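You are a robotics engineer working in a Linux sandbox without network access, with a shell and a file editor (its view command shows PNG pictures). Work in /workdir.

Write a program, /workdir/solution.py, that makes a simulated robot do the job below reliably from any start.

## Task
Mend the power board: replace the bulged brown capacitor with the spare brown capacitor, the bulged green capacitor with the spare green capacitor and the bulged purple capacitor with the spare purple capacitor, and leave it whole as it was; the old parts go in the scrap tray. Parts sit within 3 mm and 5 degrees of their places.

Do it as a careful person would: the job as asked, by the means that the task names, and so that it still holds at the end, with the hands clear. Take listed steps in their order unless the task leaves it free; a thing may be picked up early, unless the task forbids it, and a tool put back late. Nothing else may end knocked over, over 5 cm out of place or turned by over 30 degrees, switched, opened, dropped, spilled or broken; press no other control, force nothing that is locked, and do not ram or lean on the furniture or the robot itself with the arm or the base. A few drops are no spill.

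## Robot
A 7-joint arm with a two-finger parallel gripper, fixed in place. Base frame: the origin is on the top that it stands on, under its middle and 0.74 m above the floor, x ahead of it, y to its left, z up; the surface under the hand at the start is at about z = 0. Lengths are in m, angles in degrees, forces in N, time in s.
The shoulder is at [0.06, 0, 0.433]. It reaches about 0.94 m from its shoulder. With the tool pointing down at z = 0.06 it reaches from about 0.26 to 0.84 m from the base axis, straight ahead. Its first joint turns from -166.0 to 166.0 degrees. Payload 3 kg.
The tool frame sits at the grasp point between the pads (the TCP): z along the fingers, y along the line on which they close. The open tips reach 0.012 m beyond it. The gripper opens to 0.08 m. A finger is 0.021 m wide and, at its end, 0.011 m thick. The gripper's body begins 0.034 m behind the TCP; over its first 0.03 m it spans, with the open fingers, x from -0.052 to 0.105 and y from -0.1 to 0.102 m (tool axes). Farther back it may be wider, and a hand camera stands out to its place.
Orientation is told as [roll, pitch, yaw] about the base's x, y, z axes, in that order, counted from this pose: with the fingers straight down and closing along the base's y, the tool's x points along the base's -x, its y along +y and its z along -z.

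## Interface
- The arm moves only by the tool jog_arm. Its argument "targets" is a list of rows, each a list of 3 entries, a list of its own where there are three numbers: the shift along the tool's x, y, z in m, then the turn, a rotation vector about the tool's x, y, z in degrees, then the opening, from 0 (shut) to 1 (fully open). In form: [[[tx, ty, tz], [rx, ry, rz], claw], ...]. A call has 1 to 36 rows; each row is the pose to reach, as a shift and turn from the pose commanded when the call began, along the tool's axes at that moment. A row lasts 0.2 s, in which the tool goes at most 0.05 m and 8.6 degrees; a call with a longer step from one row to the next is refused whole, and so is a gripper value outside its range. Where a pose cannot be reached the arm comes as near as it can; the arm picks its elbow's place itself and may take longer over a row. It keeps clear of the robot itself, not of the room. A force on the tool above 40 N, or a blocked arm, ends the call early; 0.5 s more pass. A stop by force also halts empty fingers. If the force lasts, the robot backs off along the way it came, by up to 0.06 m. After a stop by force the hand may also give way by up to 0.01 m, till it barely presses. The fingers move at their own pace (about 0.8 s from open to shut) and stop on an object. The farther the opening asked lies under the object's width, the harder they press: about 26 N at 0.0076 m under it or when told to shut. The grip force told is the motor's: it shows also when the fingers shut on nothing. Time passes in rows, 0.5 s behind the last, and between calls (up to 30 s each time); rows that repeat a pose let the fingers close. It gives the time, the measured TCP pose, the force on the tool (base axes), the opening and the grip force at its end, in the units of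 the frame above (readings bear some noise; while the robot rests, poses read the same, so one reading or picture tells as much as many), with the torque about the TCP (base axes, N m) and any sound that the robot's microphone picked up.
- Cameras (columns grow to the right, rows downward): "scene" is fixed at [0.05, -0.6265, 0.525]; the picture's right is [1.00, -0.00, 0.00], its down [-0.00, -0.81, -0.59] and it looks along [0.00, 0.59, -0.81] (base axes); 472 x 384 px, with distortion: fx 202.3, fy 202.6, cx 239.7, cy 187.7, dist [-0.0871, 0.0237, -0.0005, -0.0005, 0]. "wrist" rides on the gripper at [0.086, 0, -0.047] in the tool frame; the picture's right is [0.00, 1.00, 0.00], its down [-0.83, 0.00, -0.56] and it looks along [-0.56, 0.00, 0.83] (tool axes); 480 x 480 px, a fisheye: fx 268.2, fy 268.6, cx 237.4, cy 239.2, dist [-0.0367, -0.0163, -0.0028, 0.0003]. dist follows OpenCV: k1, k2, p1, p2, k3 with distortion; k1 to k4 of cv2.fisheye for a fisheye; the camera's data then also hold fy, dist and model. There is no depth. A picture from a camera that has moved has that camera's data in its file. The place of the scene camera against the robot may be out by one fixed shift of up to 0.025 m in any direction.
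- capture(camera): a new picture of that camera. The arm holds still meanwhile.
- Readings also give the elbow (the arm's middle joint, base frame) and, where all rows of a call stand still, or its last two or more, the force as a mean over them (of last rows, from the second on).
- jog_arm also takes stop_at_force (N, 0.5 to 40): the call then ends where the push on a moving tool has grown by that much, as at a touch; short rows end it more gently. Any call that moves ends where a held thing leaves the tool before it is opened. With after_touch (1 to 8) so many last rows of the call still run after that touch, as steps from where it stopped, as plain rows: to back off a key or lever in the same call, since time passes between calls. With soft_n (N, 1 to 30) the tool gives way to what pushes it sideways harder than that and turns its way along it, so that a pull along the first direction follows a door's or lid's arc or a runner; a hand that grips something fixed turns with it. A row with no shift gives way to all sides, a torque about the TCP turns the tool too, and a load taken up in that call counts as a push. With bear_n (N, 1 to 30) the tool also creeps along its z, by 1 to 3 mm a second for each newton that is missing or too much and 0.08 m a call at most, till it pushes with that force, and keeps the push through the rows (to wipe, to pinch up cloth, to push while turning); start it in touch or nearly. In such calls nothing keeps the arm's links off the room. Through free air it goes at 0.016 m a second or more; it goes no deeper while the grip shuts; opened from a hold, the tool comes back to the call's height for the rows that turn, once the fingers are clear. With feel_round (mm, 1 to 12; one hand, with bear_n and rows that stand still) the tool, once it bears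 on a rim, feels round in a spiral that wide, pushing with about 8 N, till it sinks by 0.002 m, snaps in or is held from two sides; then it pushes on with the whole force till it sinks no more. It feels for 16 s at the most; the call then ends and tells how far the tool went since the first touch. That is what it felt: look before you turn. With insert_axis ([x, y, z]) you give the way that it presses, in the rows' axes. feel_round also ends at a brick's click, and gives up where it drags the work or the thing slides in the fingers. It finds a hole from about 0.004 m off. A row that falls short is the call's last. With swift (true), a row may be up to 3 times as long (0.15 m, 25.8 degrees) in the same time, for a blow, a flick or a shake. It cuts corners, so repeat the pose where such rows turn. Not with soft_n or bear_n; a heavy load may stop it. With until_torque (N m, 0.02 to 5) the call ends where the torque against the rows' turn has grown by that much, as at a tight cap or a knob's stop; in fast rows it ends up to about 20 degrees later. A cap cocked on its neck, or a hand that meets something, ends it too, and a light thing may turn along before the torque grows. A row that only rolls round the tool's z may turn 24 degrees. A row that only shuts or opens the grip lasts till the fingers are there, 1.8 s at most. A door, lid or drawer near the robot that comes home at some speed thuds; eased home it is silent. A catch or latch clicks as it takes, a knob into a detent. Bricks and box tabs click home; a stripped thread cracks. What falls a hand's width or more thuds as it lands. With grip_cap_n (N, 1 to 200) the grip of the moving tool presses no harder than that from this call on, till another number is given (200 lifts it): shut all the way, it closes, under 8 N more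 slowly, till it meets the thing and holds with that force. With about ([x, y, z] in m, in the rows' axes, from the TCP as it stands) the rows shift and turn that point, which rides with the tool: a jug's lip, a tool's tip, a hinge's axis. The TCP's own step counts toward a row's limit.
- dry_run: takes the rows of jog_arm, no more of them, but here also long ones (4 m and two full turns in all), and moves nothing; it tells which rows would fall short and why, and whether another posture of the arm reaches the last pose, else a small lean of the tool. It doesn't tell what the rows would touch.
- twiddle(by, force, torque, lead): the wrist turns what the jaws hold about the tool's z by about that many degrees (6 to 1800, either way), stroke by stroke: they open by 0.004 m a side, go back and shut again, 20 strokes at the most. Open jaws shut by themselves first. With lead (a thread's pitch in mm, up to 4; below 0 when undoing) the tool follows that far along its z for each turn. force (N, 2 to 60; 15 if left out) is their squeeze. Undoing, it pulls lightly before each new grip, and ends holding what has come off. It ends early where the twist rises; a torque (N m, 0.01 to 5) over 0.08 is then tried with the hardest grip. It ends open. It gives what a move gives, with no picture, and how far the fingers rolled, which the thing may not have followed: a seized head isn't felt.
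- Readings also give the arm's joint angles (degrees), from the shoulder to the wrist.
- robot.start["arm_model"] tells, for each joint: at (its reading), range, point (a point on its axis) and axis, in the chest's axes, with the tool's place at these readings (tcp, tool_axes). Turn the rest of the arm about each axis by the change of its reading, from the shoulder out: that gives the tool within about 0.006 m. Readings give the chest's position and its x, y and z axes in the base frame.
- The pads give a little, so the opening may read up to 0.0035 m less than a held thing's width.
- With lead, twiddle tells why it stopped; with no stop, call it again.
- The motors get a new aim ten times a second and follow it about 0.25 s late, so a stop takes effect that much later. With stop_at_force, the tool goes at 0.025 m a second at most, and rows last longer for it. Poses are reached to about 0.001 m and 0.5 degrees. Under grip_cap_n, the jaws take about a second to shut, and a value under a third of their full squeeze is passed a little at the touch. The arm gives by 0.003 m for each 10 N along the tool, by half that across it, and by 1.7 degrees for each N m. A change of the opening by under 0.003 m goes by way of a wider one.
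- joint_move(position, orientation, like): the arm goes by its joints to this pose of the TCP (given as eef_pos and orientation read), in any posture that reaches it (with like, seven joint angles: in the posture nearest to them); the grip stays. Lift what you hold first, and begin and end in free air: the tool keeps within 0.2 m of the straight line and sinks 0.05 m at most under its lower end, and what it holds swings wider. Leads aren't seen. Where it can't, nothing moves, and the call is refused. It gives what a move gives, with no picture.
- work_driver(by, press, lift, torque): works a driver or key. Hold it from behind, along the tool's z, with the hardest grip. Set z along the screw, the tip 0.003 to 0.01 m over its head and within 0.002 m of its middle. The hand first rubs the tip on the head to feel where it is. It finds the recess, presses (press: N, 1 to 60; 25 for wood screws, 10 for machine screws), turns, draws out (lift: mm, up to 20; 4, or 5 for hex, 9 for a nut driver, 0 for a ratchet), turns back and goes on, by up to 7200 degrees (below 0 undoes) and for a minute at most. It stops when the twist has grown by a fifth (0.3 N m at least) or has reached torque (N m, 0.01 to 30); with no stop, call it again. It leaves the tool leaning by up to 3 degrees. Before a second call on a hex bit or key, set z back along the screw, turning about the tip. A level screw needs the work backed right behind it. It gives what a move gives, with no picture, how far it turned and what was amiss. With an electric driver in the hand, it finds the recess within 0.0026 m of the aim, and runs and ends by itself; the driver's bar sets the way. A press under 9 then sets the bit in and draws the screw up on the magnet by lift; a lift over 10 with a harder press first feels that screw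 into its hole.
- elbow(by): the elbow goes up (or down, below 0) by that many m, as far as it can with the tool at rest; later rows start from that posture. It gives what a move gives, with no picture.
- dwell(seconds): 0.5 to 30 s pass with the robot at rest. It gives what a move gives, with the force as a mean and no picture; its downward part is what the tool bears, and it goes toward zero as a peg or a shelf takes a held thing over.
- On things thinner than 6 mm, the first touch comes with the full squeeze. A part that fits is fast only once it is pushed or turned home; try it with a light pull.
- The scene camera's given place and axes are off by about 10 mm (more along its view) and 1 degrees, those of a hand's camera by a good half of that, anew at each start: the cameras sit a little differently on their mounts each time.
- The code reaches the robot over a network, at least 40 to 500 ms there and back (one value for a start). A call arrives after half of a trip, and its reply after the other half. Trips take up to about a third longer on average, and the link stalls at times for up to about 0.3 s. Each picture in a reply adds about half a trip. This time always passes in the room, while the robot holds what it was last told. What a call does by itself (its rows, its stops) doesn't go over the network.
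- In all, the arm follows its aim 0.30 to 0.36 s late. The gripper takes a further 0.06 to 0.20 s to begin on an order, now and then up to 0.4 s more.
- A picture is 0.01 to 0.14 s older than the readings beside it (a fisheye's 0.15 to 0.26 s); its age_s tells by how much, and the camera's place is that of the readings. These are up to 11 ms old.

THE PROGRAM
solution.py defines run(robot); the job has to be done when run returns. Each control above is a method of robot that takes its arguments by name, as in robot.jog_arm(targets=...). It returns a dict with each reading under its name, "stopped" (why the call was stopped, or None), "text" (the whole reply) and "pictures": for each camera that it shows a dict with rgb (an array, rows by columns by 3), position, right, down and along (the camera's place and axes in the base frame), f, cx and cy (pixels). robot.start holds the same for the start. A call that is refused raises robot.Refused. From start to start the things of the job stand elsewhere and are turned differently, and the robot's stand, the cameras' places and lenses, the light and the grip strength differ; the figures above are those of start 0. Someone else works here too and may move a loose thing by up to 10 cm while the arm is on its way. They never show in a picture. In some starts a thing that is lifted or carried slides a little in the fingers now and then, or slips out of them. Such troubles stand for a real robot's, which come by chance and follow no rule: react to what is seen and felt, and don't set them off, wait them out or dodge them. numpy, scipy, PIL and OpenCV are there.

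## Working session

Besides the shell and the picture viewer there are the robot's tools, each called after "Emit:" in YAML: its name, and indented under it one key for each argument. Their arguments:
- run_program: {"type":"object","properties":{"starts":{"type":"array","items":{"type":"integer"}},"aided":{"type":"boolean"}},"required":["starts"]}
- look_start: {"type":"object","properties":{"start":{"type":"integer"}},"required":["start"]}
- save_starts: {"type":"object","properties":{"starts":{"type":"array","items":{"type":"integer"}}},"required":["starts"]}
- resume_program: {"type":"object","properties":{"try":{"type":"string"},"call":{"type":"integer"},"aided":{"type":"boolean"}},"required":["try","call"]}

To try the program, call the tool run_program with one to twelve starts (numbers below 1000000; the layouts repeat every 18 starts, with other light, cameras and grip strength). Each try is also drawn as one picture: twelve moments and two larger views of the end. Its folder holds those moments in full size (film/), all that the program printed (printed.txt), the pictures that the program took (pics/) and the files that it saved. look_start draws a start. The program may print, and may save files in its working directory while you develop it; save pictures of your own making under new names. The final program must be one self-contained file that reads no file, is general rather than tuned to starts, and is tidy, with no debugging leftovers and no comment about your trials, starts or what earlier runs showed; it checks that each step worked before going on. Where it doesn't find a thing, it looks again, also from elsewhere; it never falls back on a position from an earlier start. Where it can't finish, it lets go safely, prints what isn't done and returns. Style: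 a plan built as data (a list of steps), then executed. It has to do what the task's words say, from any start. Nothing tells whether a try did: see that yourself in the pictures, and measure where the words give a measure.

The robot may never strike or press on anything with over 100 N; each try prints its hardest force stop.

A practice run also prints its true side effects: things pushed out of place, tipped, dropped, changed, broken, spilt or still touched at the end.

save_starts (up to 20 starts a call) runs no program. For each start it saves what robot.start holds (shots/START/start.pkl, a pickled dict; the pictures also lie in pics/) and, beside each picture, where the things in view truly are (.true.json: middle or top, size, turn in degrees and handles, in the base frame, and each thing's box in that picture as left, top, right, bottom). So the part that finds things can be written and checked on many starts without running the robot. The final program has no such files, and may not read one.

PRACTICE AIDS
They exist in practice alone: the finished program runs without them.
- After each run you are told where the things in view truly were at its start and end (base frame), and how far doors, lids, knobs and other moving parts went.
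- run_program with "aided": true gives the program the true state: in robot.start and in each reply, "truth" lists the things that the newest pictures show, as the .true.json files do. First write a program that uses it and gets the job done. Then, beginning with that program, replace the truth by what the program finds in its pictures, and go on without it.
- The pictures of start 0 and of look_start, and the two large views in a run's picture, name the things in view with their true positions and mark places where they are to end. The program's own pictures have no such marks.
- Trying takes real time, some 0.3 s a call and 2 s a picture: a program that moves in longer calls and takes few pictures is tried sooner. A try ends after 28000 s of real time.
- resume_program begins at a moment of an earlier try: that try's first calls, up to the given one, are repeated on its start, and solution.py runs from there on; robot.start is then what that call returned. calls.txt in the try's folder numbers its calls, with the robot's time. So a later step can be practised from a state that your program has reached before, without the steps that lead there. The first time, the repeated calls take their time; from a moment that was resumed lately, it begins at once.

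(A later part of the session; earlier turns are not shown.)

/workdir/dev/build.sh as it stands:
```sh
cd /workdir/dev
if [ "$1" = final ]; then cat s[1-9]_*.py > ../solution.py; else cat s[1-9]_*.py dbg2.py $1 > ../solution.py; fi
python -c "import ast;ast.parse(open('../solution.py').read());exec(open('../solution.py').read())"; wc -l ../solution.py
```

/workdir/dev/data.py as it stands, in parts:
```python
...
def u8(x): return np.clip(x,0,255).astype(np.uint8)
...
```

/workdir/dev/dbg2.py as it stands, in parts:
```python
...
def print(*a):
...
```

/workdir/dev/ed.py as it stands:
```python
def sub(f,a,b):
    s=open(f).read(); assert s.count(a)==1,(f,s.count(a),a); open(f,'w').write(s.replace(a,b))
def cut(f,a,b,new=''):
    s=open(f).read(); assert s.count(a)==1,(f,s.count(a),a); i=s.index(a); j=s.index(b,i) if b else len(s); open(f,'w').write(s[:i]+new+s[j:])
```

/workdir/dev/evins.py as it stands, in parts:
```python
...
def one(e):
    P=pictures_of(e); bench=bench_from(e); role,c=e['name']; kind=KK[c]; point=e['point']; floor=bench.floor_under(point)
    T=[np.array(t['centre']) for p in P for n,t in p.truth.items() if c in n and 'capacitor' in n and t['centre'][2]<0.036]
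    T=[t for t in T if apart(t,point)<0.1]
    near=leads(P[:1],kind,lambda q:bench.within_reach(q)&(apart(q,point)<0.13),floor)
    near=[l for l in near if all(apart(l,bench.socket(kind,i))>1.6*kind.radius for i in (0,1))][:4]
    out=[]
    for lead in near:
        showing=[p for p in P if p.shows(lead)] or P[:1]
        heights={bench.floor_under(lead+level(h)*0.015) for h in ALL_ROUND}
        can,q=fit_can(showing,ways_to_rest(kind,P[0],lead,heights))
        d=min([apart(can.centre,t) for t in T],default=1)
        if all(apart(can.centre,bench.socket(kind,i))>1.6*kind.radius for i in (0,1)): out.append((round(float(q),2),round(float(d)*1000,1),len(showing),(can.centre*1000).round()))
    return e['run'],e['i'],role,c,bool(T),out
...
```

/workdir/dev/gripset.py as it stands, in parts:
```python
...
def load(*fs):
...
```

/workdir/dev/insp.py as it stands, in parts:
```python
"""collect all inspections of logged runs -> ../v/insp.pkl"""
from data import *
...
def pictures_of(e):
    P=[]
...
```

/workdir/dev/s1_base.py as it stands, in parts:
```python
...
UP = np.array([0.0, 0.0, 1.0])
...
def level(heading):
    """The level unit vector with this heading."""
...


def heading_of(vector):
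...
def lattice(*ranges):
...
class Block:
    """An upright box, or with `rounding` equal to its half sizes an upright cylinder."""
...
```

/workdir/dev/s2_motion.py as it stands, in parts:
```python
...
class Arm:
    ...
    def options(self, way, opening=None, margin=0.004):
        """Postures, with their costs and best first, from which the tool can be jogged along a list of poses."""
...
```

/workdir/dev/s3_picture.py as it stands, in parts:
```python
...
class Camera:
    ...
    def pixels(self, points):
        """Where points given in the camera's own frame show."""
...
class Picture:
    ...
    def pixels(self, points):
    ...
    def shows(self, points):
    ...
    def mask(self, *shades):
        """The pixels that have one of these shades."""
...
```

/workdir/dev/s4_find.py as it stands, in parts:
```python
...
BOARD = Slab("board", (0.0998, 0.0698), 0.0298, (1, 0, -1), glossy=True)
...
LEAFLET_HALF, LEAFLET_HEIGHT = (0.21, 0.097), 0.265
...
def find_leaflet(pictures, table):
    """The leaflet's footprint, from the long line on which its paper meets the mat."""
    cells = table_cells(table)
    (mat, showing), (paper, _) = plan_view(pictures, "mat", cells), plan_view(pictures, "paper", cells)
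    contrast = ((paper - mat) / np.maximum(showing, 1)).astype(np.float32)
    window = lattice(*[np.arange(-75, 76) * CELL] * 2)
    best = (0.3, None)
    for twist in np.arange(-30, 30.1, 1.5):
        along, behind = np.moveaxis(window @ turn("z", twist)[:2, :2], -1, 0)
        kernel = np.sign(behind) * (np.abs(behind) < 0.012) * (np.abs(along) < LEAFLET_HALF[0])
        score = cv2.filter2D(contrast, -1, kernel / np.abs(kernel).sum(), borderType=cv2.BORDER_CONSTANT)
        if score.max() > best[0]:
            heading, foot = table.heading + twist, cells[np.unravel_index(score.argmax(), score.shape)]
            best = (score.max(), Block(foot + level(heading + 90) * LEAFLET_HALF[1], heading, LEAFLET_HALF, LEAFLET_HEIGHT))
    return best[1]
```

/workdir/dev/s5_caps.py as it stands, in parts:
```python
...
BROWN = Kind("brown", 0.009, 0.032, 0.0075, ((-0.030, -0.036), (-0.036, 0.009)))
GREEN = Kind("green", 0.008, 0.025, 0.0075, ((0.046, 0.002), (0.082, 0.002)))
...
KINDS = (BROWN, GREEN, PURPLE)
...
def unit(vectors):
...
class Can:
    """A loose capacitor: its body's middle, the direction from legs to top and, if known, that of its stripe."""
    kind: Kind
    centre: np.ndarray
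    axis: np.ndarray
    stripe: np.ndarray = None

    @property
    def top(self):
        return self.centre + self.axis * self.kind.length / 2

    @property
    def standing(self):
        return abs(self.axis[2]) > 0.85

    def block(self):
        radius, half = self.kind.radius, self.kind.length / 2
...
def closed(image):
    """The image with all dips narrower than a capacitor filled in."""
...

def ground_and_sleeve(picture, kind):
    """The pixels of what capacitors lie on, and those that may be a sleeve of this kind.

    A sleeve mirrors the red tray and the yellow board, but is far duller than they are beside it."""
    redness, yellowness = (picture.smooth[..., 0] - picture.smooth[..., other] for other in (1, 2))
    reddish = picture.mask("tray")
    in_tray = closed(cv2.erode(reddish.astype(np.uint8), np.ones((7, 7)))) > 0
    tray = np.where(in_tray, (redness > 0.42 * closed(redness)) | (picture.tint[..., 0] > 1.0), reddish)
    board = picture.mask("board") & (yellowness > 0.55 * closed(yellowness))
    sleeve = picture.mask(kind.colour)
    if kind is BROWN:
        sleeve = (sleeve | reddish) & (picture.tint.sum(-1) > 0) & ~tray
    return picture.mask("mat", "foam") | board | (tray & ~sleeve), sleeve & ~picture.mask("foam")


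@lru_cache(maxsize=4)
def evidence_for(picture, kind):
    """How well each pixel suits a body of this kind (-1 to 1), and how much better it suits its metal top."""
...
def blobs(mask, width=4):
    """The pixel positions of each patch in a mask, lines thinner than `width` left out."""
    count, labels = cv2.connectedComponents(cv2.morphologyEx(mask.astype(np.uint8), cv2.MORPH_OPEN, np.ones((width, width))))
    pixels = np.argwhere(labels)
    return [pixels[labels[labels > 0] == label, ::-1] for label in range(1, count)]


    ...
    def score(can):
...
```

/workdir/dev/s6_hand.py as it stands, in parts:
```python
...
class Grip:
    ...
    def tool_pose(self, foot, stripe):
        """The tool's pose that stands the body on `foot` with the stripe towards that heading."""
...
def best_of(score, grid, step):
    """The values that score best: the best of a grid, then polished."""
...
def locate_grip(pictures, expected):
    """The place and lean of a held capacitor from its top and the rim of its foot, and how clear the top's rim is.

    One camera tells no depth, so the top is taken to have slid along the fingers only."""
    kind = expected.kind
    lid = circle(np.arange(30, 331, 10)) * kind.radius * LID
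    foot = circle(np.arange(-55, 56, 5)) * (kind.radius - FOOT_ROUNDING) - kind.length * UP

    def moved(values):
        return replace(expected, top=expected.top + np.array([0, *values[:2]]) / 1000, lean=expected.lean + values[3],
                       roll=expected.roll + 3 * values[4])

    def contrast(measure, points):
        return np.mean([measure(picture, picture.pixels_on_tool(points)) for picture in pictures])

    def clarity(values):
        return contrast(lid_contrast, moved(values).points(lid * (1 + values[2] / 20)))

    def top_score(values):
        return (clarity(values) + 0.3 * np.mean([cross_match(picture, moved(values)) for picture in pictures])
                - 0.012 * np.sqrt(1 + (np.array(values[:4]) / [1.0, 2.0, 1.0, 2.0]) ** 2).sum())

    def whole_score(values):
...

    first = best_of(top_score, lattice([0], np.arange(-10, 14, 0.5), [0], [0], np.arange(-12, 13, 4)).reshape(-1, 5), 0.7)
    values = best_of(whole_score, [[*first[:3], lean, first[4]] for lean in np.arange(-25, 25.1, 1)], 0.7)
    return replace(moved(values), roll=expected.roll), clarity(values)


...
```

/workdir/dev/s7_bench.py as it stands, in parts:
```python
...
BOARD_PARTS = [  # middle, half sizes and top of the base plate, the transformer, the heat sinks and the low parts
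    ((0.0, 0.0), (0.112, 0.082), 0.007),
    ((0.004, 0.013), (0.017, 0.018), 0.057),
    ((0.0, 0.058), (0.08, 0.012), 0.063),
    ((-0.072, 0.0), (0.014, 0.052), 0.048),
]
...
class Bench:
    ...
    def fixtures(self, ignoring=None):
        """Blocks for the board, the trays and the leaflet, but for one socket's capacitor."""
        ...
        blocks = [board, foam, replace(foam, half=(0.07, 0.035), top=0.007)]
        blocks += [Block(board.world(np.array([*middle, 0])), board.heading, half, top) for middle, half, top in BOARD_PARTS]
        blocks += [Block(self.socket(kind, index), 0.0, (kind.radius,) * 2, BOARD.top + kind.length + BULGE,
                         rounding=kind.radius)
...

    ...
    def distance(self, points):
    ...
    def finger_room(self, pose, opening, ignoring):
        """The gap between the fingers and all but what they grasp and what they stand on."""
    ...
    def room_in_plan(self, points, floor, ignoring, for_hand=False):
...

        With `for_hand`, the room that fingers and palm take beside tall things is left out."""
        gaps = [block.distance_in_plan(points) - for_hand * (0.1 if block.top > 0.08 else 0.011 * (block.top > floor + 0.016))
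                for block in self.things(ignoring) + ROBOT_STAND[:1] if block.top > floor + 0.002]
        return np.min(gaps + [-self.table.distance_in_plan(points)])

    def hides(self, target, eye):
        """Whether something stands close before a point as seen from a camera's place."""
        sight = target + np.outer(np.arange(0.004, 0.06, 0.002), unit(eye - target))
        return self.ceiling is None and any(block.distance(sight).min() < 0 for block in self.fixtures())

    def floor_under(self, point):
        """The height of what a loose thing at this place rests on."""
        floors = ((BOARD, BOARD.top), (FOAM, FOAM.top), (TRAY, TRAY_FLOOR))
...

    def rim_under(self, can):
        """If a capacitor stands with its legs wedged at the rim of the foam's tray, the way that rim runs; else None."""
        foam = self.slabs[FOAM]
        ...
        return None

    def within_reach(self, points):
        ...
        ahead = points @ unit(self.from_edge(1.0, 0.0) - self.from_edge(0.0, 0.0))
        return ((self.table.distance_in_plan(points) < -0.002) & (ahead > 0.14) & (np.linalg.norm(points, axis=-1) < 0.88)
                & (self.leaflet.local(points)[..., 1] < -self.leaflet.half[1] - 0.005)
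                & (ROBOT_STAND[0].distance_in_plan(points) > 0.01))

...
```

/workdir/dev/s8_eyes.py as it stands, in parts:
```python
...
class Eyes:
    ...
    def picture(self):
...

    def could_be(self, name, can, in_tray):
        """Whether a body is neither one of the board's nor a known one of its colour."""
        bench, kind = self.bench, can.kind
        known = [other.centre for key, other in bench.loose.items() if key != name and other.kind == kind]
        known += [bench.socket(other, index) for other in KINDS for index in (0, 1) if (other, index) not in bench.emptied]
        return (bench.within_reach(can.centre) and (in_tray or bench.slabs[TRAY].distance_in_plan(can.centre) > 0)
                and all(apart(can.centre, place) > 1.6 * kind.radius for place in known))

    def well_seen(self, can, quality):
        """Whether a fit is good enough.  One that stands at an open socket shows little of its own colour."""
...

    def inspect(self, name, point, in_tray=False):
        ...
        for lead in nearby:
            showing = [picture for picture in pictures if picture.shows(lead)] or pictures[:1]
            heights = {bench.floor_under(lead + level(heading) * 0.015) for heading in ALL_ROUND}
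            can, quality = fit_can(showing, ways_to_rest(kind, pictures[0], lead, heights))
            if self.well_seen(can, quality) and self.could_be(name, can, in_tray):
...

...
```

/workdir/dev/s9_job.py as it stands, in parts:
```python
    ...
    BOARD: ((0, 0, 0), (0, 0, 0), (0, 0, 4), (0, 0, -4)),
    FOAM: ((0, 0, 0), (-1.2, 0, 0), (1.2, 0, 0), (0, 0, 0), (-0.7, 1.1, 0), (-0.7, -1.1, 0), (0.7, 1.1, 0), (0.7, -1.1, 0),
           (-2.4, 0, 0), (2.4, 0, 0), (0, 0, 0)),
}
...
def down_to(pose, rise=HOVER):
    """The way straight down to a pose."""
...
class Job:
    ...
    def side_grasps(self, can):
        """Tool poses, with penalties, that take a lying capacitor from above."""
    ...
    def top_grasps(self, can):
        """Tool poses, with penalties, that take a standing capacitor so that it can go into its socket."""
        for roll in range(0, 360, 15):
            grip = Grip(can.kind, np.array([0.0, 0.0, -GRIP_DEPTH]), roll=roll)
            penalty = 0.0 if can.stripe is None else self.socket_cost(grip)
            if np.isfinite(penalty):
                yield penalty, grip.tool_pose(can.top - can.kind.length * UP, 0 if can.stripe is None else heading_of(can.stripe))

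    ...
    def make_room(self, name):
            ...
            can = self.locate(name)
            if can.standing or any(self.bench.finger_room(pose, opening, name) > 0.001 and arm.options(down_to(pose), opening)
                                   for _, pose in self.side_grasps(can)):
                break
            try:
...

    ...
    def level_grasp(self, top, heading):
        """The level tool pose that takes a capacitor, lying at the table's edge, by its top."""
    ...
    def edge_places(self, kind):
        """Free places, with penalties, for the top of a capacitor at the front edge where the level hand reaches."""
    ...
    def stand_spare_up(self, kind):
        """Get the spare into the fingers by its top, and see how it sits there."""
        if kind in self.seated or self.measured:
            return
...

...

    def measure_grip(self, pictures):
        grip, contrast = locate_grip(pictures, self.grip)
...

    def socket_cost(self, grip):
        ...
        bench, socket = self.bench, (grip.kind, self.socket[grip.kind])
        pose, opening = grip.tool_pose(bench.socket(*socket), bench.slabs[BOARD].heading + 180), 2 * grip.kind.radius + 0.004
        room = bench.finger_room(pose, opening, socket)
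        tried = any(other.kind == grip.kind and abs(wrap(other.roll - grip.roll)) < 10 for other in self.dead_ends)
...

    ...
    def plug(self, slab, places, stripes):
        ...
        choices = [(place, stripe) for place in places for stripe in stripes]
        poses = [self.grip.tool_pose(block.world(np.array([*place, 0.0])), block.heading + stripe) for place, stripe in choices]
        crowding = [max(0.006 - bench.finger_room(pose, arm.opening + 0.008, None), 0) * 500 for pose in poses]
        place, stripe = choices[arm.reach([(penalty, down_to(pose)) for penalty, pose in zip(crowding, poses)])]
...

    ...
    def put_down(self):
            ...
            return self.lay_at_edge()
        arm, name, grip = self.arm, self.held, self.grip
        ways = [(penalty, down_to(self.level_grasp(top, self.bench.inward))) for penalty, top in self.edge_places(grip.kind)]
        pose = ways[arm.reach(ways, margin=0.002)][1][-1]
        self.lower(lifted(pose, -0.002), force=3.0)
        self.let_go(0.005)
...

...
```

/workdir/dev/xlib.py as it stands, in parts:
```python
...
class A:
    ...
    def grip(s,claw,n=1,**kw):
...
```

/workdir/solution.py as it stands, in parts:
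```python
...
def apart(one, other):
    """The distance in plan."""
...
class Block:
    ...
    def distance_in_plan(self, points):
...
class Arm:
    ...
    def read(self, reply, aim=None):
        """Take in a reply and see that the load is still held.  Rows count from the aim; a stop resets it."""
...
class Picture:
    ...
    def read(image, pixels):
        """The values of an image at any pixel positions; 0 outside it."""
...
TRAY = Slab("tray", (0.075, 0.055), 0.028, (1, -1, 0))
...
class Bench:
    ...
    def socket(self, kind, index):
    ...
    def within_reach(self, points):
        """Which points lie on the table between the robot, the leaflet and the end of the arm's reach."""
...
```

View /workdir/v/b.png

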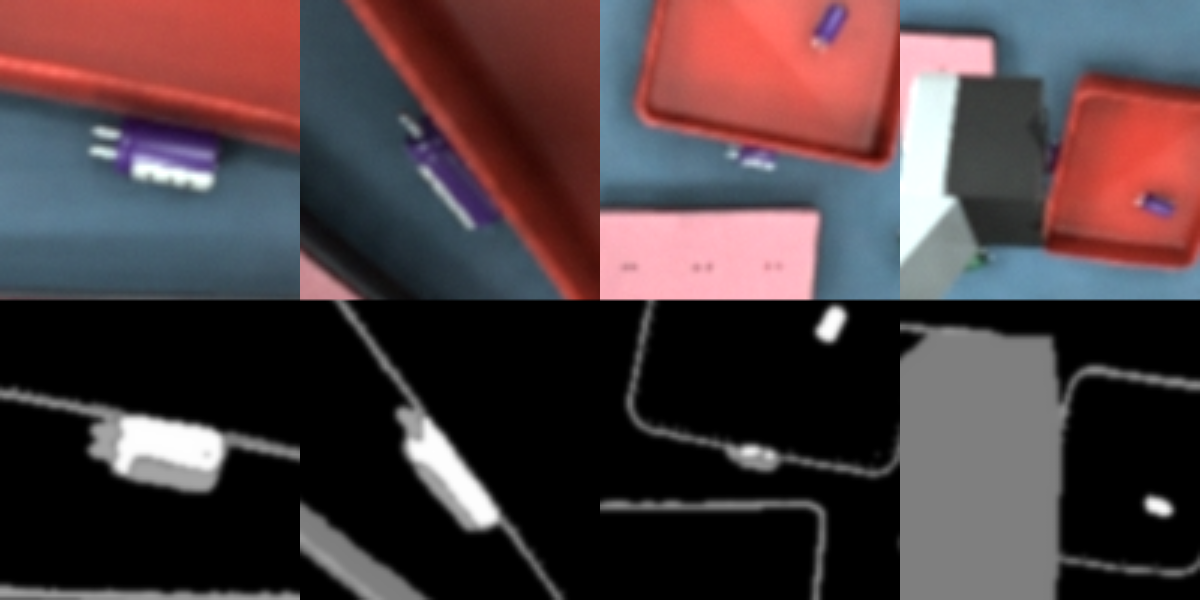

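```bash
cd /workdir/dev; python - <<'E'
from ed import *
cut('s7_bench.py','    def hides(','    def floor_under','''    def hides(self, target, eye):
        """Whether something stands close before a point, or nearly so, as seen from a camera's place."""
        ahead = np.arange(0.004, 0.06, 0.002)
        sight, clearance = target + np.outer(ahead, unit(eye - target)), np.minimum(ahead / 3, 0.004)
        return self.ceiling is None and any((block.distance(sight) < clearance).any() for block in self.fixtures())

''')
sub('s8_eyes.py','''            showing = [picture for picture in pictures if picture.shows(lead)] or pictures[:1]
''','''            showing = [picture for picture in pictures if picture.shows(lead)] or pictures[:1]
            showing = [picture for picture in showing if not bench.hides(lead, picture.position)] or showing
''')
sub('evins.py','''        heights=''','''        showing=[p for p in showing if not bench.hides(lead,p.position)] or showing
        heights=''')
E
python insp.py 032 035 040 041 042 043 044 045; python evins.py > ../v/ev1.txt; cut -c1-200 ../v/ev1.txt | head -6;  grep -c . ../v/ev1.txt; grep 045_ ../v/ev1.txt | cut -c1-160
```

```text
518
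bulged brown 71 true [0.12 0.18 0.21 0.46 0.53 0.53 0.55 0.55] median 0.69 err 2.2 not first 0 false [0.72 0.71 0.71 0.71 0.68 0.68 0.66 0.66]
bulged green 56 true [0.   0.   0.41 0.42 0.45 0.48 0.5  0.53] median 0.68 err 1.6 not first 3 false [0.84 0.81 0.11 0.   0.   0.   0.   0.  ]
bulged purple 59 true [0.44 0.57 0.57 0.63 0.64 0.65 0.69 0.71] median 0.76 err 1.7 not first 0 false [ 0.81  0.8   0.    0.    0.    0.   -0.    0.  ]
spare brown 92 true [0.17 0.5  0.5  0.53 0.58 0.59 0.59 0.59] median 0.79 err 2.6 not first 0 false [0.82 0.79 0.78 0.78 0.76 0.76 0.68 0.68]
spare green 76 true [0.24 0.47 0.49 0.49 0.5  0.53 0.54 0.55] median 0.78 err 2.5 not first 0 false [0.53 0.   0.   0.   0.   0.   0.   0.  ]
spare purple 99 true [0.47 0.57 0.63 0.66 0.67 0.69 0.7  0.7 ] median 0.8 err 2.7 not first 4 false [0.79 0.75 0.75 0.7  0.7  0.67 0.65 0.61]
58
('045_start10', 157, 'spare', 'purple', True, [(0.7, 86.8, 2, array([628.,  38.,  10.])), (0.71, 3.4, 1, array([585., -36.,  11.])), (0.0, 128.4, 2, array([ 693
('045_start13', 203, 'spare', 'purple', True, [(0.8, 2.4, 2, array([443., 328.,   7.])), (0.37, 99.0, 1, array([404., 417.,  11.])), (0.0, 93.1, 2, array([374.,
('045_start13', 227, 'spare', 'purple', True, [(0.75, 106.7, 1, array([404., 417.,  11.])), (0.83, 3.0, 2, array([435., 318.,   7.])), (0.0, 99.7, 2, array([364
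('045_start13', 252, 'spare', 'purple', True, [(0.86, 2.7, 2, array([428., 307.,   7.])), (0.54, 116.9, 2, array([404., 419.,  10.])), (0.0, 83.8, 2, array([349
('045_start13', 279, 'spare', 'purple', True, [(0.71, 2.4, 2, array([428., 306.,   7.])), (0.61, 116.2, 2, array([404., 418.,  10.])), (0.0, 72.8, 1, array([371
('045_start13', 304, 'spare', 'purple', True, [(0.84, 2.8, 2, array([407., 298.,   7.])), (0.65, 123.6, 2, array([404., 419.,   9.])), (0.0, 104.0, 2, array([31
```

```bash
cd /workdir/dev; python - <<'E'
import pickle
R=pickle.load(open('../v/evins.pkl','rb'))
for r in R:
    if r[4] and max([o[0] for o in r[5] if o[1]<7],default=0)<0.45: print(r[:4],[(o[0],o[1],o[2],o[3].astype(int).tolist()) for o in r[5]][:2])
E
python tr.py 044_start13 -q | grep -B6 -A3 "does not show from" | cut -c1-120
```

```text
('035_start11', 131, 'bulged', 'brown') [(0.18, 2.7, 2, [588, 120, 9])]
('035_start2', 79, 'spare', 'green') [(0.24, 0.5, 1, [484, -149, 25]), (0.0, 115.5, 2, [385, -89, 10])]
('041_start30', 284, 'bulged', 'green') [(0.41, 1.5, 2, [574, -277, 12]), (-0.1, 74.8, 2, [500, -257, 14])]
('042_start101', 132, 'bulged', 'brown') [(0.21, 3.8, 2, [586, 125, 10]), (-0.49, 73.2, 2, [642, 84, 22])]
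('043_start0', 330, 'bulged', 'green') [(0.0, 147.6, 2, [181, -414, 11]), (-0.07, 112.5, 2, [178, -579, 12])]
('043_start0', 400, 'bulged', 'green') [(-0.09, 109.2, 2, [176, -576, 13]), (0.0, 117.0, 2, [154, -431, 33])]
('043_start1', 542, 'bulged', 'green') [(0.42, 1.9, 2, [395, 363, 11]), (-0.03, 69.6, 2, [423, 429, 13])]
('044_start11', 132, 'bulged', 'brown') [(0.12, 3.0, 2, [588, 120, 8])]
('044_start15', 276, 'spare', 'brown') [(0.17, 1.8, 2, [598, 38, 9]), (-0.09, 99.3, 2, [617, -58, 3])]
('044_start2', 741, 'bulged', 'purple') [(0.44, 1.5, 2, [542, 89, 9]), (0.0, 114.2, 2, [436, 45, 40])]
403 == stand_spare_up (green)
404 == lay_at_edge ()
408 joint_move REFUSED it found no way there; nothing moved
419 == take_by_top ((spare green))
420 == find_stripe ((spare green))
431     fit_can (can(green [353.6  15.2   8.3] -45) 0.8)
432 >>> the spare green capacitor does not show from its sides
433 == recover ()
436 == take_spare (green)
437 == pick_up ((spare green))
```

```bash
cd /workdir/dev; for r in 035_start11 042_start101 044_start11; do python tr.py $r 131 175 -q | grep -v dry | cut -c1-100 | head -7; done; python tr.py 044_start13 395 431 | cut -c1-130 | tail -18; cat > t.py <<'E'
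from insp import *
E=pickle.load(open('../v/insp.pkl','rb')); ims=[]
for run,i,c,kind in (('042_start101',132,[586,125,10],BROWN),('044_start11',132,[588,120,8],BROWN),('035_start2',79,[484,-149,25],GREEN)):
    e=[e for e in E if (e['run'],e['i'])==(run,i)][0]
    for p in pictures_of(e):
        q=np.clip(p.pixels(np.array(c)/1000).astype(int),50,430); s=np.s_[q[1]-50:q[1]+50,q[0]-50:q[0]+50]
        g=lambda x:np.repeat(u8(x[s]*127+127)[...,None],3,2)
        ims.append(cv2.resize(np.vstack([u8(p.rgb[s]*1.5),g(evidence_for(p,kind)[0])]),None,fx=2.4,fy=2.4))
cv2.imwrite('../v/b.png',np.hstack(ims)[...,::-1])
E
python t.py
```

```text
131 == inspect ((bulged brown) [590.3 142.1  38. ])
140     fit_can (can(brown [588.7 117.6  11.7] 73) 0.661)
142 >>> Done: put the bulged brown capacitor in the scrap tray
143 == take_spare (brown)
144 == pick_up ((spare brown))
151     fit_can (can(brown [694.5  44.8   8.6] -147) 0.631)
156 == stand_spare_up (brown)
132 == inspect ((bulged brown) [589.7 144.3  38. ])
141     fit_can (can(brown [586.3 125.    9.6] 80) 0.212)
142     fit_can (can(brown [642.3  83.7  21.6] U) -0.493)
143 == survey (0)
156 == inspect ((bulged brown) [692.9  46.8   9. ])
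165     fit_can (can(brown [671.  297.3  21.3] U) 0.000541)
166     fit_can (can(brown [609.6 -56.6   5.3] U) -0.681)
132 == inspect ((bulged brown) [590.5 142.2  38. ])
141     fit_can (can(brown [588.3 120.3   8.4] 70) 0.124)
142 == survey (0)
155 == inspect ((bulged brown) [692.7  47.    9. ])
164     fit_can (can(brown [623.4  -8.2   3.8] U) -0.812)
165     fit_can (can(brown [ 576.1 -110.1   27.6] U) 6.01e-06)
166 == inspect ((bulged brown) [350.8 -68.    9. ])
408 joint_move REFUSED it found no way there; nothing moved
409   c298 t450 joint  [453.8 120.  109.3] [ -7   8 142] F [ 0.3  0.2 -0.1] op14.7  
410   c299 t452 joint  [369.8  21.6 138.1] [  0   0 135] F [-1.  -0.2  0.4] op14.7  
411   c300 t455 joint  [347.8  20.3  59.3] [  0   0 135] F [-0.6  1.2 -0.3] op14.7  
414   capture
415   c304 t458 jog_a  [347.6  20.2  34.6] [  0   0 135] F [-0.9 -0.3 -0.6] op14.7  
416   c305 t460 jog_a {'stop_at_force': 3.0} [347.4  20.   14.4] [  0   0 135] F [ 0.  -0.2  0.2] op14.7  stopped in row 6: the fo
417   c306 t462 jog_a  [347.4  20.   14.4] [  0   0 135] F [0.4 0.1 0.2] op23.2  
418   c307 t464 jog_a  [347.5  19.8  59.3] [  0   0 135] F [ 0.3 -0.4 -0.3] op23.2  
419 == take_by_top ((spare green))
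420 == find_stripe ((spare green))
422   c309 t467 joint  [336.1  -2.   78.6] [  0 -20  70] F [-0.5  0.4  1.5] op23.2  
424   capture
426   c313 t472 joint  [353.1  10.6  59. ] [ -2  -5 123] F [-0.1 -0.6 -0.9] op23.2  
427   c314 t475 joint  [365.4  15.6  58.5] [  8  -8 174] F [-0.3  0.1 -0.2] op23.2  
428   c315 t478 joint  [366.7  35.6  78.4] [   0  -20 -135] F [0.1 0.6 0.4] op23.2  
430   capture
431     fit_can (can(green [353.6  15.2   8.3] -45) 0.8)
```

View /workdir/v/b.png

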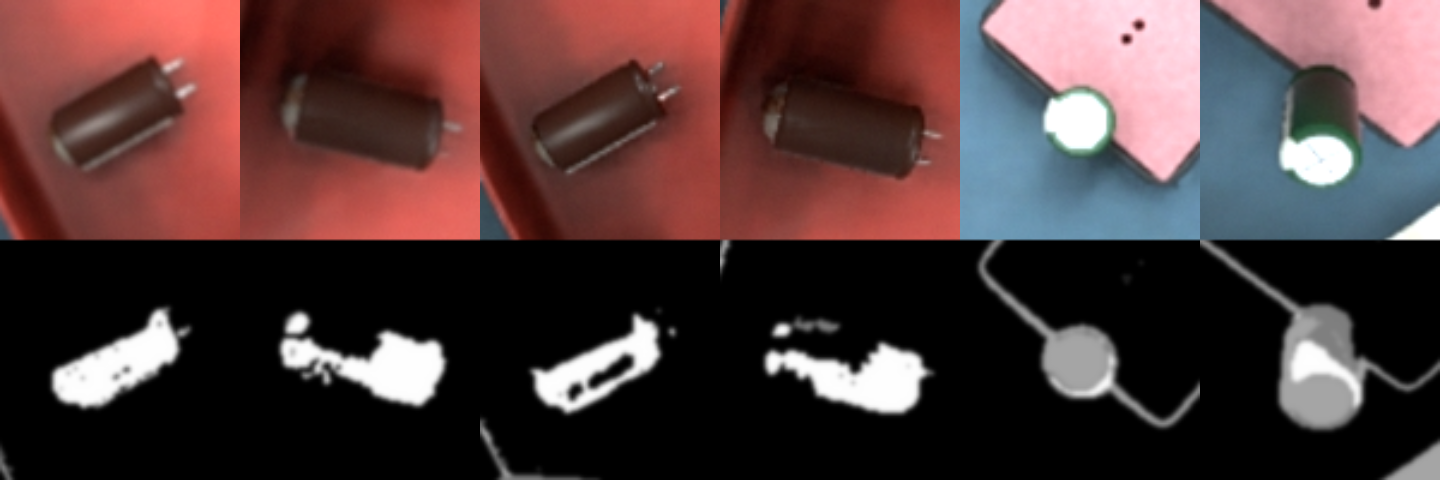

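```bash
cd /workdir/dev; python - <<'E'
from ed import *
sub('s8_eyes.py','''            showing = [picture for picture in showing if not bench.hides(lead, picture.position)] or showing
''','')
sub('evins.py','''        showing=[p for p in showing if not bench.hides(lead,p.position)] or showing
''','')
sub('s5_caps.py','''    reddish = picture.mask("tray")
''','''    reddish, red = picture.mask("tray"), picture.tint[..., 0]
''')
sub('s5_caps.py','''(redness > 0.42 * closed(redness)) | (picture.tint[..., 0] > 1.0), reddish)''','''(redness > 0.42 * closed(redness)) & (red > 0.62 * closed(red)) | (red > 1.0), reddish)''')
E
cat > low.py <<'E'
import pickle
R=pickle.load(open('../v/evins.pkl','rb'))
for r in R:
    if r[4] and max([o[0] for o in r[5] if o[1]<7],default=0)<0.5: print(r[:4],[(o[0],o[1],o[2],o[3].astype(int).tolist()) for o in r[5]][:2])
print('false',sorted([(o[0],r[0],r[1],r[3],o[3].astype(int).tolist()) for r in R for o in r[5] if o[1]>=7 and 0.15<o[0]<0.5],reverse=True))
E
python evins.py > ../v/ev1.txt; cut -c1-130 ../v/ev1.txt | head -6; python low.py; python t.py
```

```text
bulged brown 71 true [0.42 0.42 0.45 0.53 0.53 0.55 0.55 0.55] median 0.75 err 2.5 not first 0 false [0.72 0.71 0.71 0.71 0.68 0.6
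bulged green 56 true [0.   0.   0.38 0.42 0.43 0.45 0.48 0.5 ] median 0.68 err 1.5 not first 3 false [0.84 0.81 0.11 0.   0.   0. 
bulged purple 59 true [0.47 0.57 0.59 0.66 0.66 0.68 0.7  0.72] median 0.77 err 1.7 not first 0 false [0.81 0.8  0.   0.   0.   0.
spare brown 92 true [0.42 0.53 0.56 0.57 0.58 0.59 0.59 0.59] median 0.795 err 2.7 not first 0 false [0.85 0.81 0.81 0.79 0.79 0.7
spare green 76 true [0.47 0.49 0.49 0.5  0.53 0.53 0.54 0.55] median 0.78 err 2.5 not first 0 false [0.53 0.   0.   0.   0.   0.  
spare purple 99 true [0.28 0.4  0.47 0.57 0.64 0.67 0.7  0.71] median 0.8 err 2.7 not first 4 false [0.79 0.75 0.75 0.72 0.7  0.69
('032_start12', 74, 'spare', 'green') [(0.49, 1.7, 2, [381, -326, 25]), (0.0, 89.3, 2, [370, -239, 13])]
('035_start11', 131, 'bulged', 'brown') [(0.45, 4.2, 2, [588, 118, 9]), (-0.66, 74.2, 2, [512, 117, 4])]
('035_start12', 440, 'spare', 'purple') [(0.4, 3.5, 2, [451, -310, 9]), (0.75, 71.2, 2, [496, -252, 11])]
('035_start16', 264, 'bulged', 'green') [(0.48, 1.0, 2, [595, 136, 12]), (-0.0, 70.9, 2, [550, 190, 11])]
('041_start30', 284, 'bulged', 'green') [(0.42, 1.3, 2, [573, -277, 13]), (-0.22, 82.0, 2, [494, -251, 10])]
('042_start101', 132, 'bulged', 'brown') [(0.42, 4.3, 2, [586, 124, 10]), (-0.45, 73.9, 2, [643, 83, 17])]
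('043_start0', 281, 'bulged', 'green') [(0.45, 2.1, 2, [83, -523, 9]), (-0.0, 113.1, 2, [179, -579, 13])]
('043_start0', 330, 'bulged', 'green') [(0.0, 147.6, 2, [181, -414, 11]), (-0.06, 112.4, 2, [178, -579, 13])]
('043_start0', 400, 'bulged', 'green') [(-0.08, 109.5, 2, [176, -576, 13]), (0.0, 117.0, 2, [154, -431, 33])]
('043_start1', 542, 'bulged', 'green') [(0.43, 1.9, 2, [395, 363, 11]), (-0.59, 108.6, 2, [491, 415, 6])]
('043_start4', 673, 'spare', 'purple') [(0.79, 112.8, 2, [528, 27, 10]), (0.47, 0.1, 2, [561, -81, 24])]
('044_start11', 132, 'bulged', 'brown') [(0.42, 4.2, 2, [588, 119, 10]), (-0.7, 72.3, 2, [515, 117, 6])]
('044_start12', 74, 'spare', 'green') [(0.49, 1.5, 2, [382, -327, 25]), (0.0, 88.6, 2, [371, -240, 13])]
('044_start15', 276, 'spare', 'brown') [(0.42, 4.2, 2, [600, 36, 10]), (-0.44, 91.5, 2, [688, 52, 6])]
('044_start2', 524, 'bulged', 'green') [(0.38, 2.1, 2, [515, 50, 13]), (0.0, 93.9, 2, [425, 27, 11])]
('044_start2', 604, 'spare', 'green') [(0.47, 2.7, 2, [444, -30, 8]), (-0.05, 100.1, 2, [521, 38, 14])]
('044_start2', 741, 'bulged', 'purple') [(0.47, 1.7, 2, [543, 90, 10]), (0.0, 114.2, 2, [436, 45, 40])]
('045_start10', 157, 'spare', 'purple') [(0.72, 87.0, 2, [628, 38, 11]), (0.28, 2.8, 2, [585, -36, 9])]
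false [(0.48, '044_start12', 225, 'brown', [444, -205, 10]), (0.37, '045_start13', 203, 'purple', [404, 417, 11]), (0.36, '044_start11', 177, 'brown', [696, 47, 8]), (0.3, '044_start2', 248, 'brown', [328, -46, 38]), (0.29, '044_start2', 278, 'brown', [485, -149, 18]), (0.27, '044_start2', 289, 'brown', [485, -149, 19]), (0.25, '043_start1', 327, 'brown', [307, 202, 42]), (0.23, '042_start18', 55, 'brown', [116, -524, 10]), (0.18, '041_start18', 54, 'brown', [98, -529, 15]), (0.17, '041_start25', 210, 'brown', [863, 175, 16])]
```

View /workdir/v/b.png

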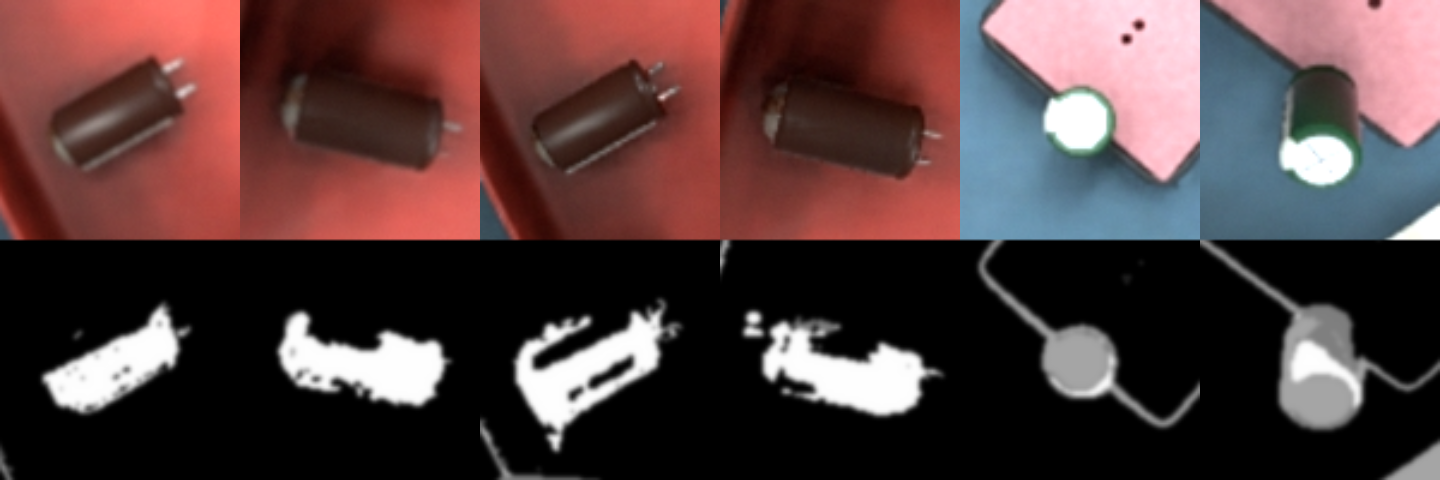

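```bash
cd /workdir/dev; python - <<'E'
from ed import *
cut('s5_caps.py','def ground_and_sleeve','@lru_cache(maxsize=4)','''def ground_and_sleeve(picture, kind):
    """The pixels of what capacitors lie on, and those that may be a sleeve of this kind.

    A sleeve mirrors the red tray and the yellow board, but is far duller than they are beside it."""
    redness, yellowness = (picture.smooth[..., 0] - picture.smooth[..., other] for other in (1, 2))
    reddish, red = picture.mask("tray"), picture.tint[..., 0]
    in_tray = closed(cv2.erode(reddish.astype(np.uint8), np.ones((7, 7)))) > 0
    tray = np.where(in_tray, ((redness > 0.42 * closed(redness)) & (red > 0.62 * closed(red))) | (red > 1.0), reddish)
    board = picture.mask("board") & (yellowness > 0.55 * closed(yellowness))
    foam, sleeve = picture.mask("foam") & ~in_tray, picture.mask(kind.colour)
    if kind is BROWN:
        sleeve = (sleeve | reddish) & (picture.tint.sum(-1) > 0) & ~tray
    return picture.mask("mat") | foam | board | (tray & ~sleeve), sleeve & ~foam


''')
cut('s8_eyes.py','    def could_be(','    def well_seen','''    def could_be(self, name, can, in_tray):
        """Whether a body lies within reach and is none of the other capacitors."""
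        bench = self.bench
        known = [other.centre for key, other in bench.loose.items() if key != name]
        known += [bench.socket(kind, index) for kind in KINDS for index in (0, 1) if (kind, index) not in bench.emptied]
        return (bench.within_reach(can.centre) and (in_tray or bench.slabs[TRAY].distance_in_plan(can.centre) > 0)
                and all(apart(can.centre, place) > 1.3 * can.kind.radius for place in known))

''')
E
python evins.py > ../v/ev1.txt; cut -c1-130 ../v/ev1.txt | head -6; python low.py | cut -c1-700 | tail -8; sh build.sh final; awk 'length>120{print FILENAME":"FNR": "length}' s[1-9]_*.py; python -m pyflakes ../solution.py 2>&1 | head; python - <<'E'
import re,collections
s=open('../solution.py').read(); c=collections.Counter(re.findall(r'\w+',s))
print([n for n in re.findall(r'(?:def|class) (\w+)',s)+re.findall(r'^([A-Z_]+) =',s,re.M) if c[n]<2])
E
```

```text
bulged brown 71 true [0.41 0.45 0.45 0.53 0.53 0.55 0.55 0.55] median 0.79 err 2.5 not first 0 false [0.72 0.71 0.71 0.71 0.68 0.6
bulged green 56 true [0.   0.   0.38 0.42 0.43 0.45 0.49 0.51] median 0.68 err 1.5 not first 3 false [0.84 0.81 0.11 0.   0.   0. 
bulged purple 59 true [0.47 0.59 0.61 0.66 0.67 0.69 0.71 0.72] median 0.78 err 1.7 not first 0 false [0.81 0.8  0.   0.   0.   0.
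spare brown 92 true [0.44 0.53 0.56 0.57 0.58 0.59 0.59 0.59] median 0.795 err 2.6 not first 0 false [0.85 0.81 0.81 0.8  0.8  0.7
spare green 76 true [0.47 0.49 0.49 0.5  0.53 0.53 0.54 0.55] median 0.78 err 2.5 not first 0 false [0.54 0.   0.   0.   0.   0.  
spare purple 99 true [0.28 0.4  0.47 0.57 0.64 0.67 0.71 0.71] median 0.8 err 2.7 not first 4 false [0.79 0.76 0.75 0.73 0.7  0.66
('044_start11', 132, 'bulged', 'brown') [(0.41, 4.5, 2, [588, 119, 11]), (-0.64, 72.2, 2, [515, 117, 8])]
('044_start12', 74, 'spare', 'green') [(0.49, 1.5, 2, [382, -327, 25]), (0.0, 88.6, 2, [371, -240, 13])]
('044_start15', 276, 'spare', 'brown') [(0.44, 3.5, 2, [600, 37, 13]), (-0.35, 90.4, 2, [686, 55, -5])]
('044_start2', 524, 'bulged', 'green') [(0.38, 2.0, 2, [515, 50, 13]), (0.0, 93.9, 2, [425, 27, 11])]
('044_start2', 604, 'spare', 'green') [(0.47, 2.7, 2, [444, -30, 8]), (-0.05, 100.1, 2, [521, 38, 14])]
('044_start2', 741, 'bulged', 'purple') [(0.47, 1.5, 2, [542, 89, 11]), (0.0, 114.2, 2, [436, 45, 40])]
('045_start10', 157, 'spare', 'purple') [(0.73, 86.9, 2, [628, 38, 11]), (0.28, 2.8, 2, [585, -36, 9])]
false [(0.48, '044_start12', 225, 'brown', [444, -205, 10]), (0.37, '045_start13', 203, 'purple', [404, 417, 11]), (0.36, '044_start11', 177, 'brown', [696, 47, 8]), (0.3, '044_start2', 248, 'brown', [328, -46, 38]), (0.29, '044_start2', 278, 'brown', [485, -149, 18]), (0.28, '041_start18', 54, 'brown', [117, -525, 11]), (0.27, '044_start2', 289, 'brown', [485, -149, 19]), (0.25, '043_start1', 327, 'brown', [307, 202, 42]), (0.23, '042_start18', 55, 'brown', [116, -524, 10]), (0.17, '041_start25', 210, 'brown', [863, 175, 16])]
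1963 ../solution.py
s4_find.py:145: 124
s5_caps.py:114: 125
s6_hand.py:98: 122
s7_bench.py:37: 125
s7_bench.py:72: 126
s7_bench.py:88: 121
s7_bench.py:98: 122
s9_job.py:12: 123
s9_job.py:172: 130
s9_job.py:229: 126
s9_job.py:449: 125
s9_job.py:486: 128
s9_job.py:556: 125
python3.13: No module named pyflakes
['run']
```

```bash
cd /workdir/dev; python - <<'E'
from ed import *
sub('s4_find.py','''            best = (score.max(), Block(foot + level(heading + 90) * LEAFLET_HALF[1], heading, LEAFLET_HALF, LEAFLET_HEIGHT))
''','''            centre = foot + level(heading + 90) * LEAFLET_HALF[1]
            best = (score.max(), Block(centre, heading, LEAFLET_HALF, LEAFLET_HEIGHT))
''')
sub('s5_caps.py','''    count, labels = cv2.connectedComponents(cv2.morphologyEx(mask.astype(np.uint8), cv2.MORPH_OPEN, np.ones((width, width))))
''','''    thick = cv2.morphologyEx(mask.astype(np.uint8), cv2.MORPH_OPEN, np.ones((width, width)))
    count, labels = cv2.connectedComponents(thick)
''')
sub('s6_hand.py','''    first = best_of(top_score, lattice([0], np.arange(-10, 14, 0.5), [0], [0], np.arange(-12, 13, 4)).reshape(-1, 5), 0.7)
''','''    slides_and_rolls = lattice([0], np.arange(-10, 14, 0.5), [0], [0], np.arange(-12, 13, 4)).reshape(-1, 5)
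    first = best_of(top_score, slides_and_rolls, 0.7)
''')
f='s7_bench.py'
sub(f,'''board.heading, half, top) for middle, half, top in BOARD_PARTS]''','''board.heading, half, top)
                   for middle, half, top in BOARD_PARTS]''')
sub(f,'''        gaps = [block.distance_in_plan(points) - for_hand * (0.1 if block.top > 0.08 else 0.011 * (block.top > floor + 0.016))
''','''        def taken(block):
            return 0.1 if block.top > 0.08 else 0.011 if block.top > floor + 0.016 else 0.0

        gaps = [block.distance_in_plan(points) - for_hand * taken(block)
''')
sub(f,'''"""If a capacitor stands with its legs wedged at the rim of the foam's tray, the way that rim runs; else None."""''',
'''"""If a capacitor stands wedged at the rim of the foam's tray, the way that rim runs; else None."""''')
sub(f,'''        return ((self.table.distance_in_plan(points) < -0.002) & (ahead > 0.14) & (np.linalg.norm(points, axis=-1) < 0.88)
''','''        return ((self.table.distance_in_plan(points) < -0.002)
                & (ahead > 0.14) & (np.linalg.norm(points, axis=-1) < 0.88)
''')
f='s9_job.py'
sub(f,'''(0, 0, 0), (-0.7, 1.1, 0), (-0.7, -1.1, 0), (0.7, 1.1, 0), (0.7, -1.1, 0),
           (-2.4''','''(0, 0, 0), (-0.7, 1.1, 0), (-0.7, -1.1, 0), (0.7, 1.1, 0),
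           (0.7, -1.1, 0), (-2.4''')
sub(f,'''        for roll in range(0, 360, 15):
''','''        foot, stripe = can.top - can.kind.length * UP, 0 if can.stripe is None else heading_of(can.stripe)
        for roll in range(0, 360, 15):
''')
sub(f,'''grip.tool_pose(can.top - can.kind.length * UP, 0 if can.stripe is None else heading_of(can.stripe))''','''grip.tool_pose(foot, stripe)''')
sub(f,'''            if can.standing or any(self.bench.finger_room(pose, opening, name) > 0.001 and arm.options(down_to(pose), opening)
                                   for _, pose in self.side_grasps(can)):
''','''            roomy = (pose for _, pose in self.side_grasps(can) if self.bench.finger_room(pose, opening, name) > 0.001)
            if can.standing or any(arm.options(down_to(pose), opening) for pose in roomy):
''')
sub(f,'''        pose, opening = grip.tool_pose(bench.socket(*socket), bench.slabs[BOARD].heading + 180), 2 * grip.kind.radius + 0.004
''','''        pose = grip.tool_pose(bench.socket(*socket), bench.slabs[BOARD].heading + 180)
        opening = 2 * grip.kind.radius + 0.004
''')
sub(f,'''block.heading + stripe) for place, stripe in choices]''','''block.heading + stripe)
                 for place, stripe in choices]''')
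sub(f,'''        ways = [(penalty, down_to(self.level_grasp(top, self.bench.inward))) for penalty, top in self.edge_places(grip.kind)]
''','''        ways = [(penalty, down_to(self.level_grasp(top, self.bench.inward)))
                for penalty, top in self.edge_places(name[1])]
''')
sub(f,'arm, name, grip = self.arm, self.held, self.grip','arm, name = self.arm, self.held')
sub(f,'''        if kind in self.seated or self.measured:''','''        if kind in self.seated or (self.grip and self.grip.measured):''')
cut(f,'    @property\n    def measured','    def measure_grip')
E
awk 'length>120{print FILENAME":"FNR": "length}' s[1-9]_*.py; sh build.sh; sed -n '/^def carry_out/,$p' s9_job.py; mkdir -p ../v/bak046; cp s[1-9]_*.py ../v/bak046/
```

```text
2023 ../solution.py
def carry_out(job, steps, arguments):
    """Do a stage's steps, again after each setback; tell whether they came off."""
    for setbacks in range(TRIES):
        job.caution = int(np.clip(setbacks - 1, 0, 3))
        try:
            if setbacks:
                job.recover()
            for step in steps:
                step(job, *arguments)
            return True
        except Lost as setback:
            print(setback)
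            return False
        except (Setback, job.robot.Refused) as setback:
            print(setback)
    return False


def run(robot):
    job = Job(robot)
    for index, (purpose, steps, arguments) in enumerate(PLAN):
        if not carry_out(job, steps, arguments):
            carry_out(job, [Job.recover, Job.put_down, Job.withdraw], ())
            print("Not done:", "; ".join(stage[0] for stage in PLAN[index:]))
            return
        print("Done:", purpose)
```

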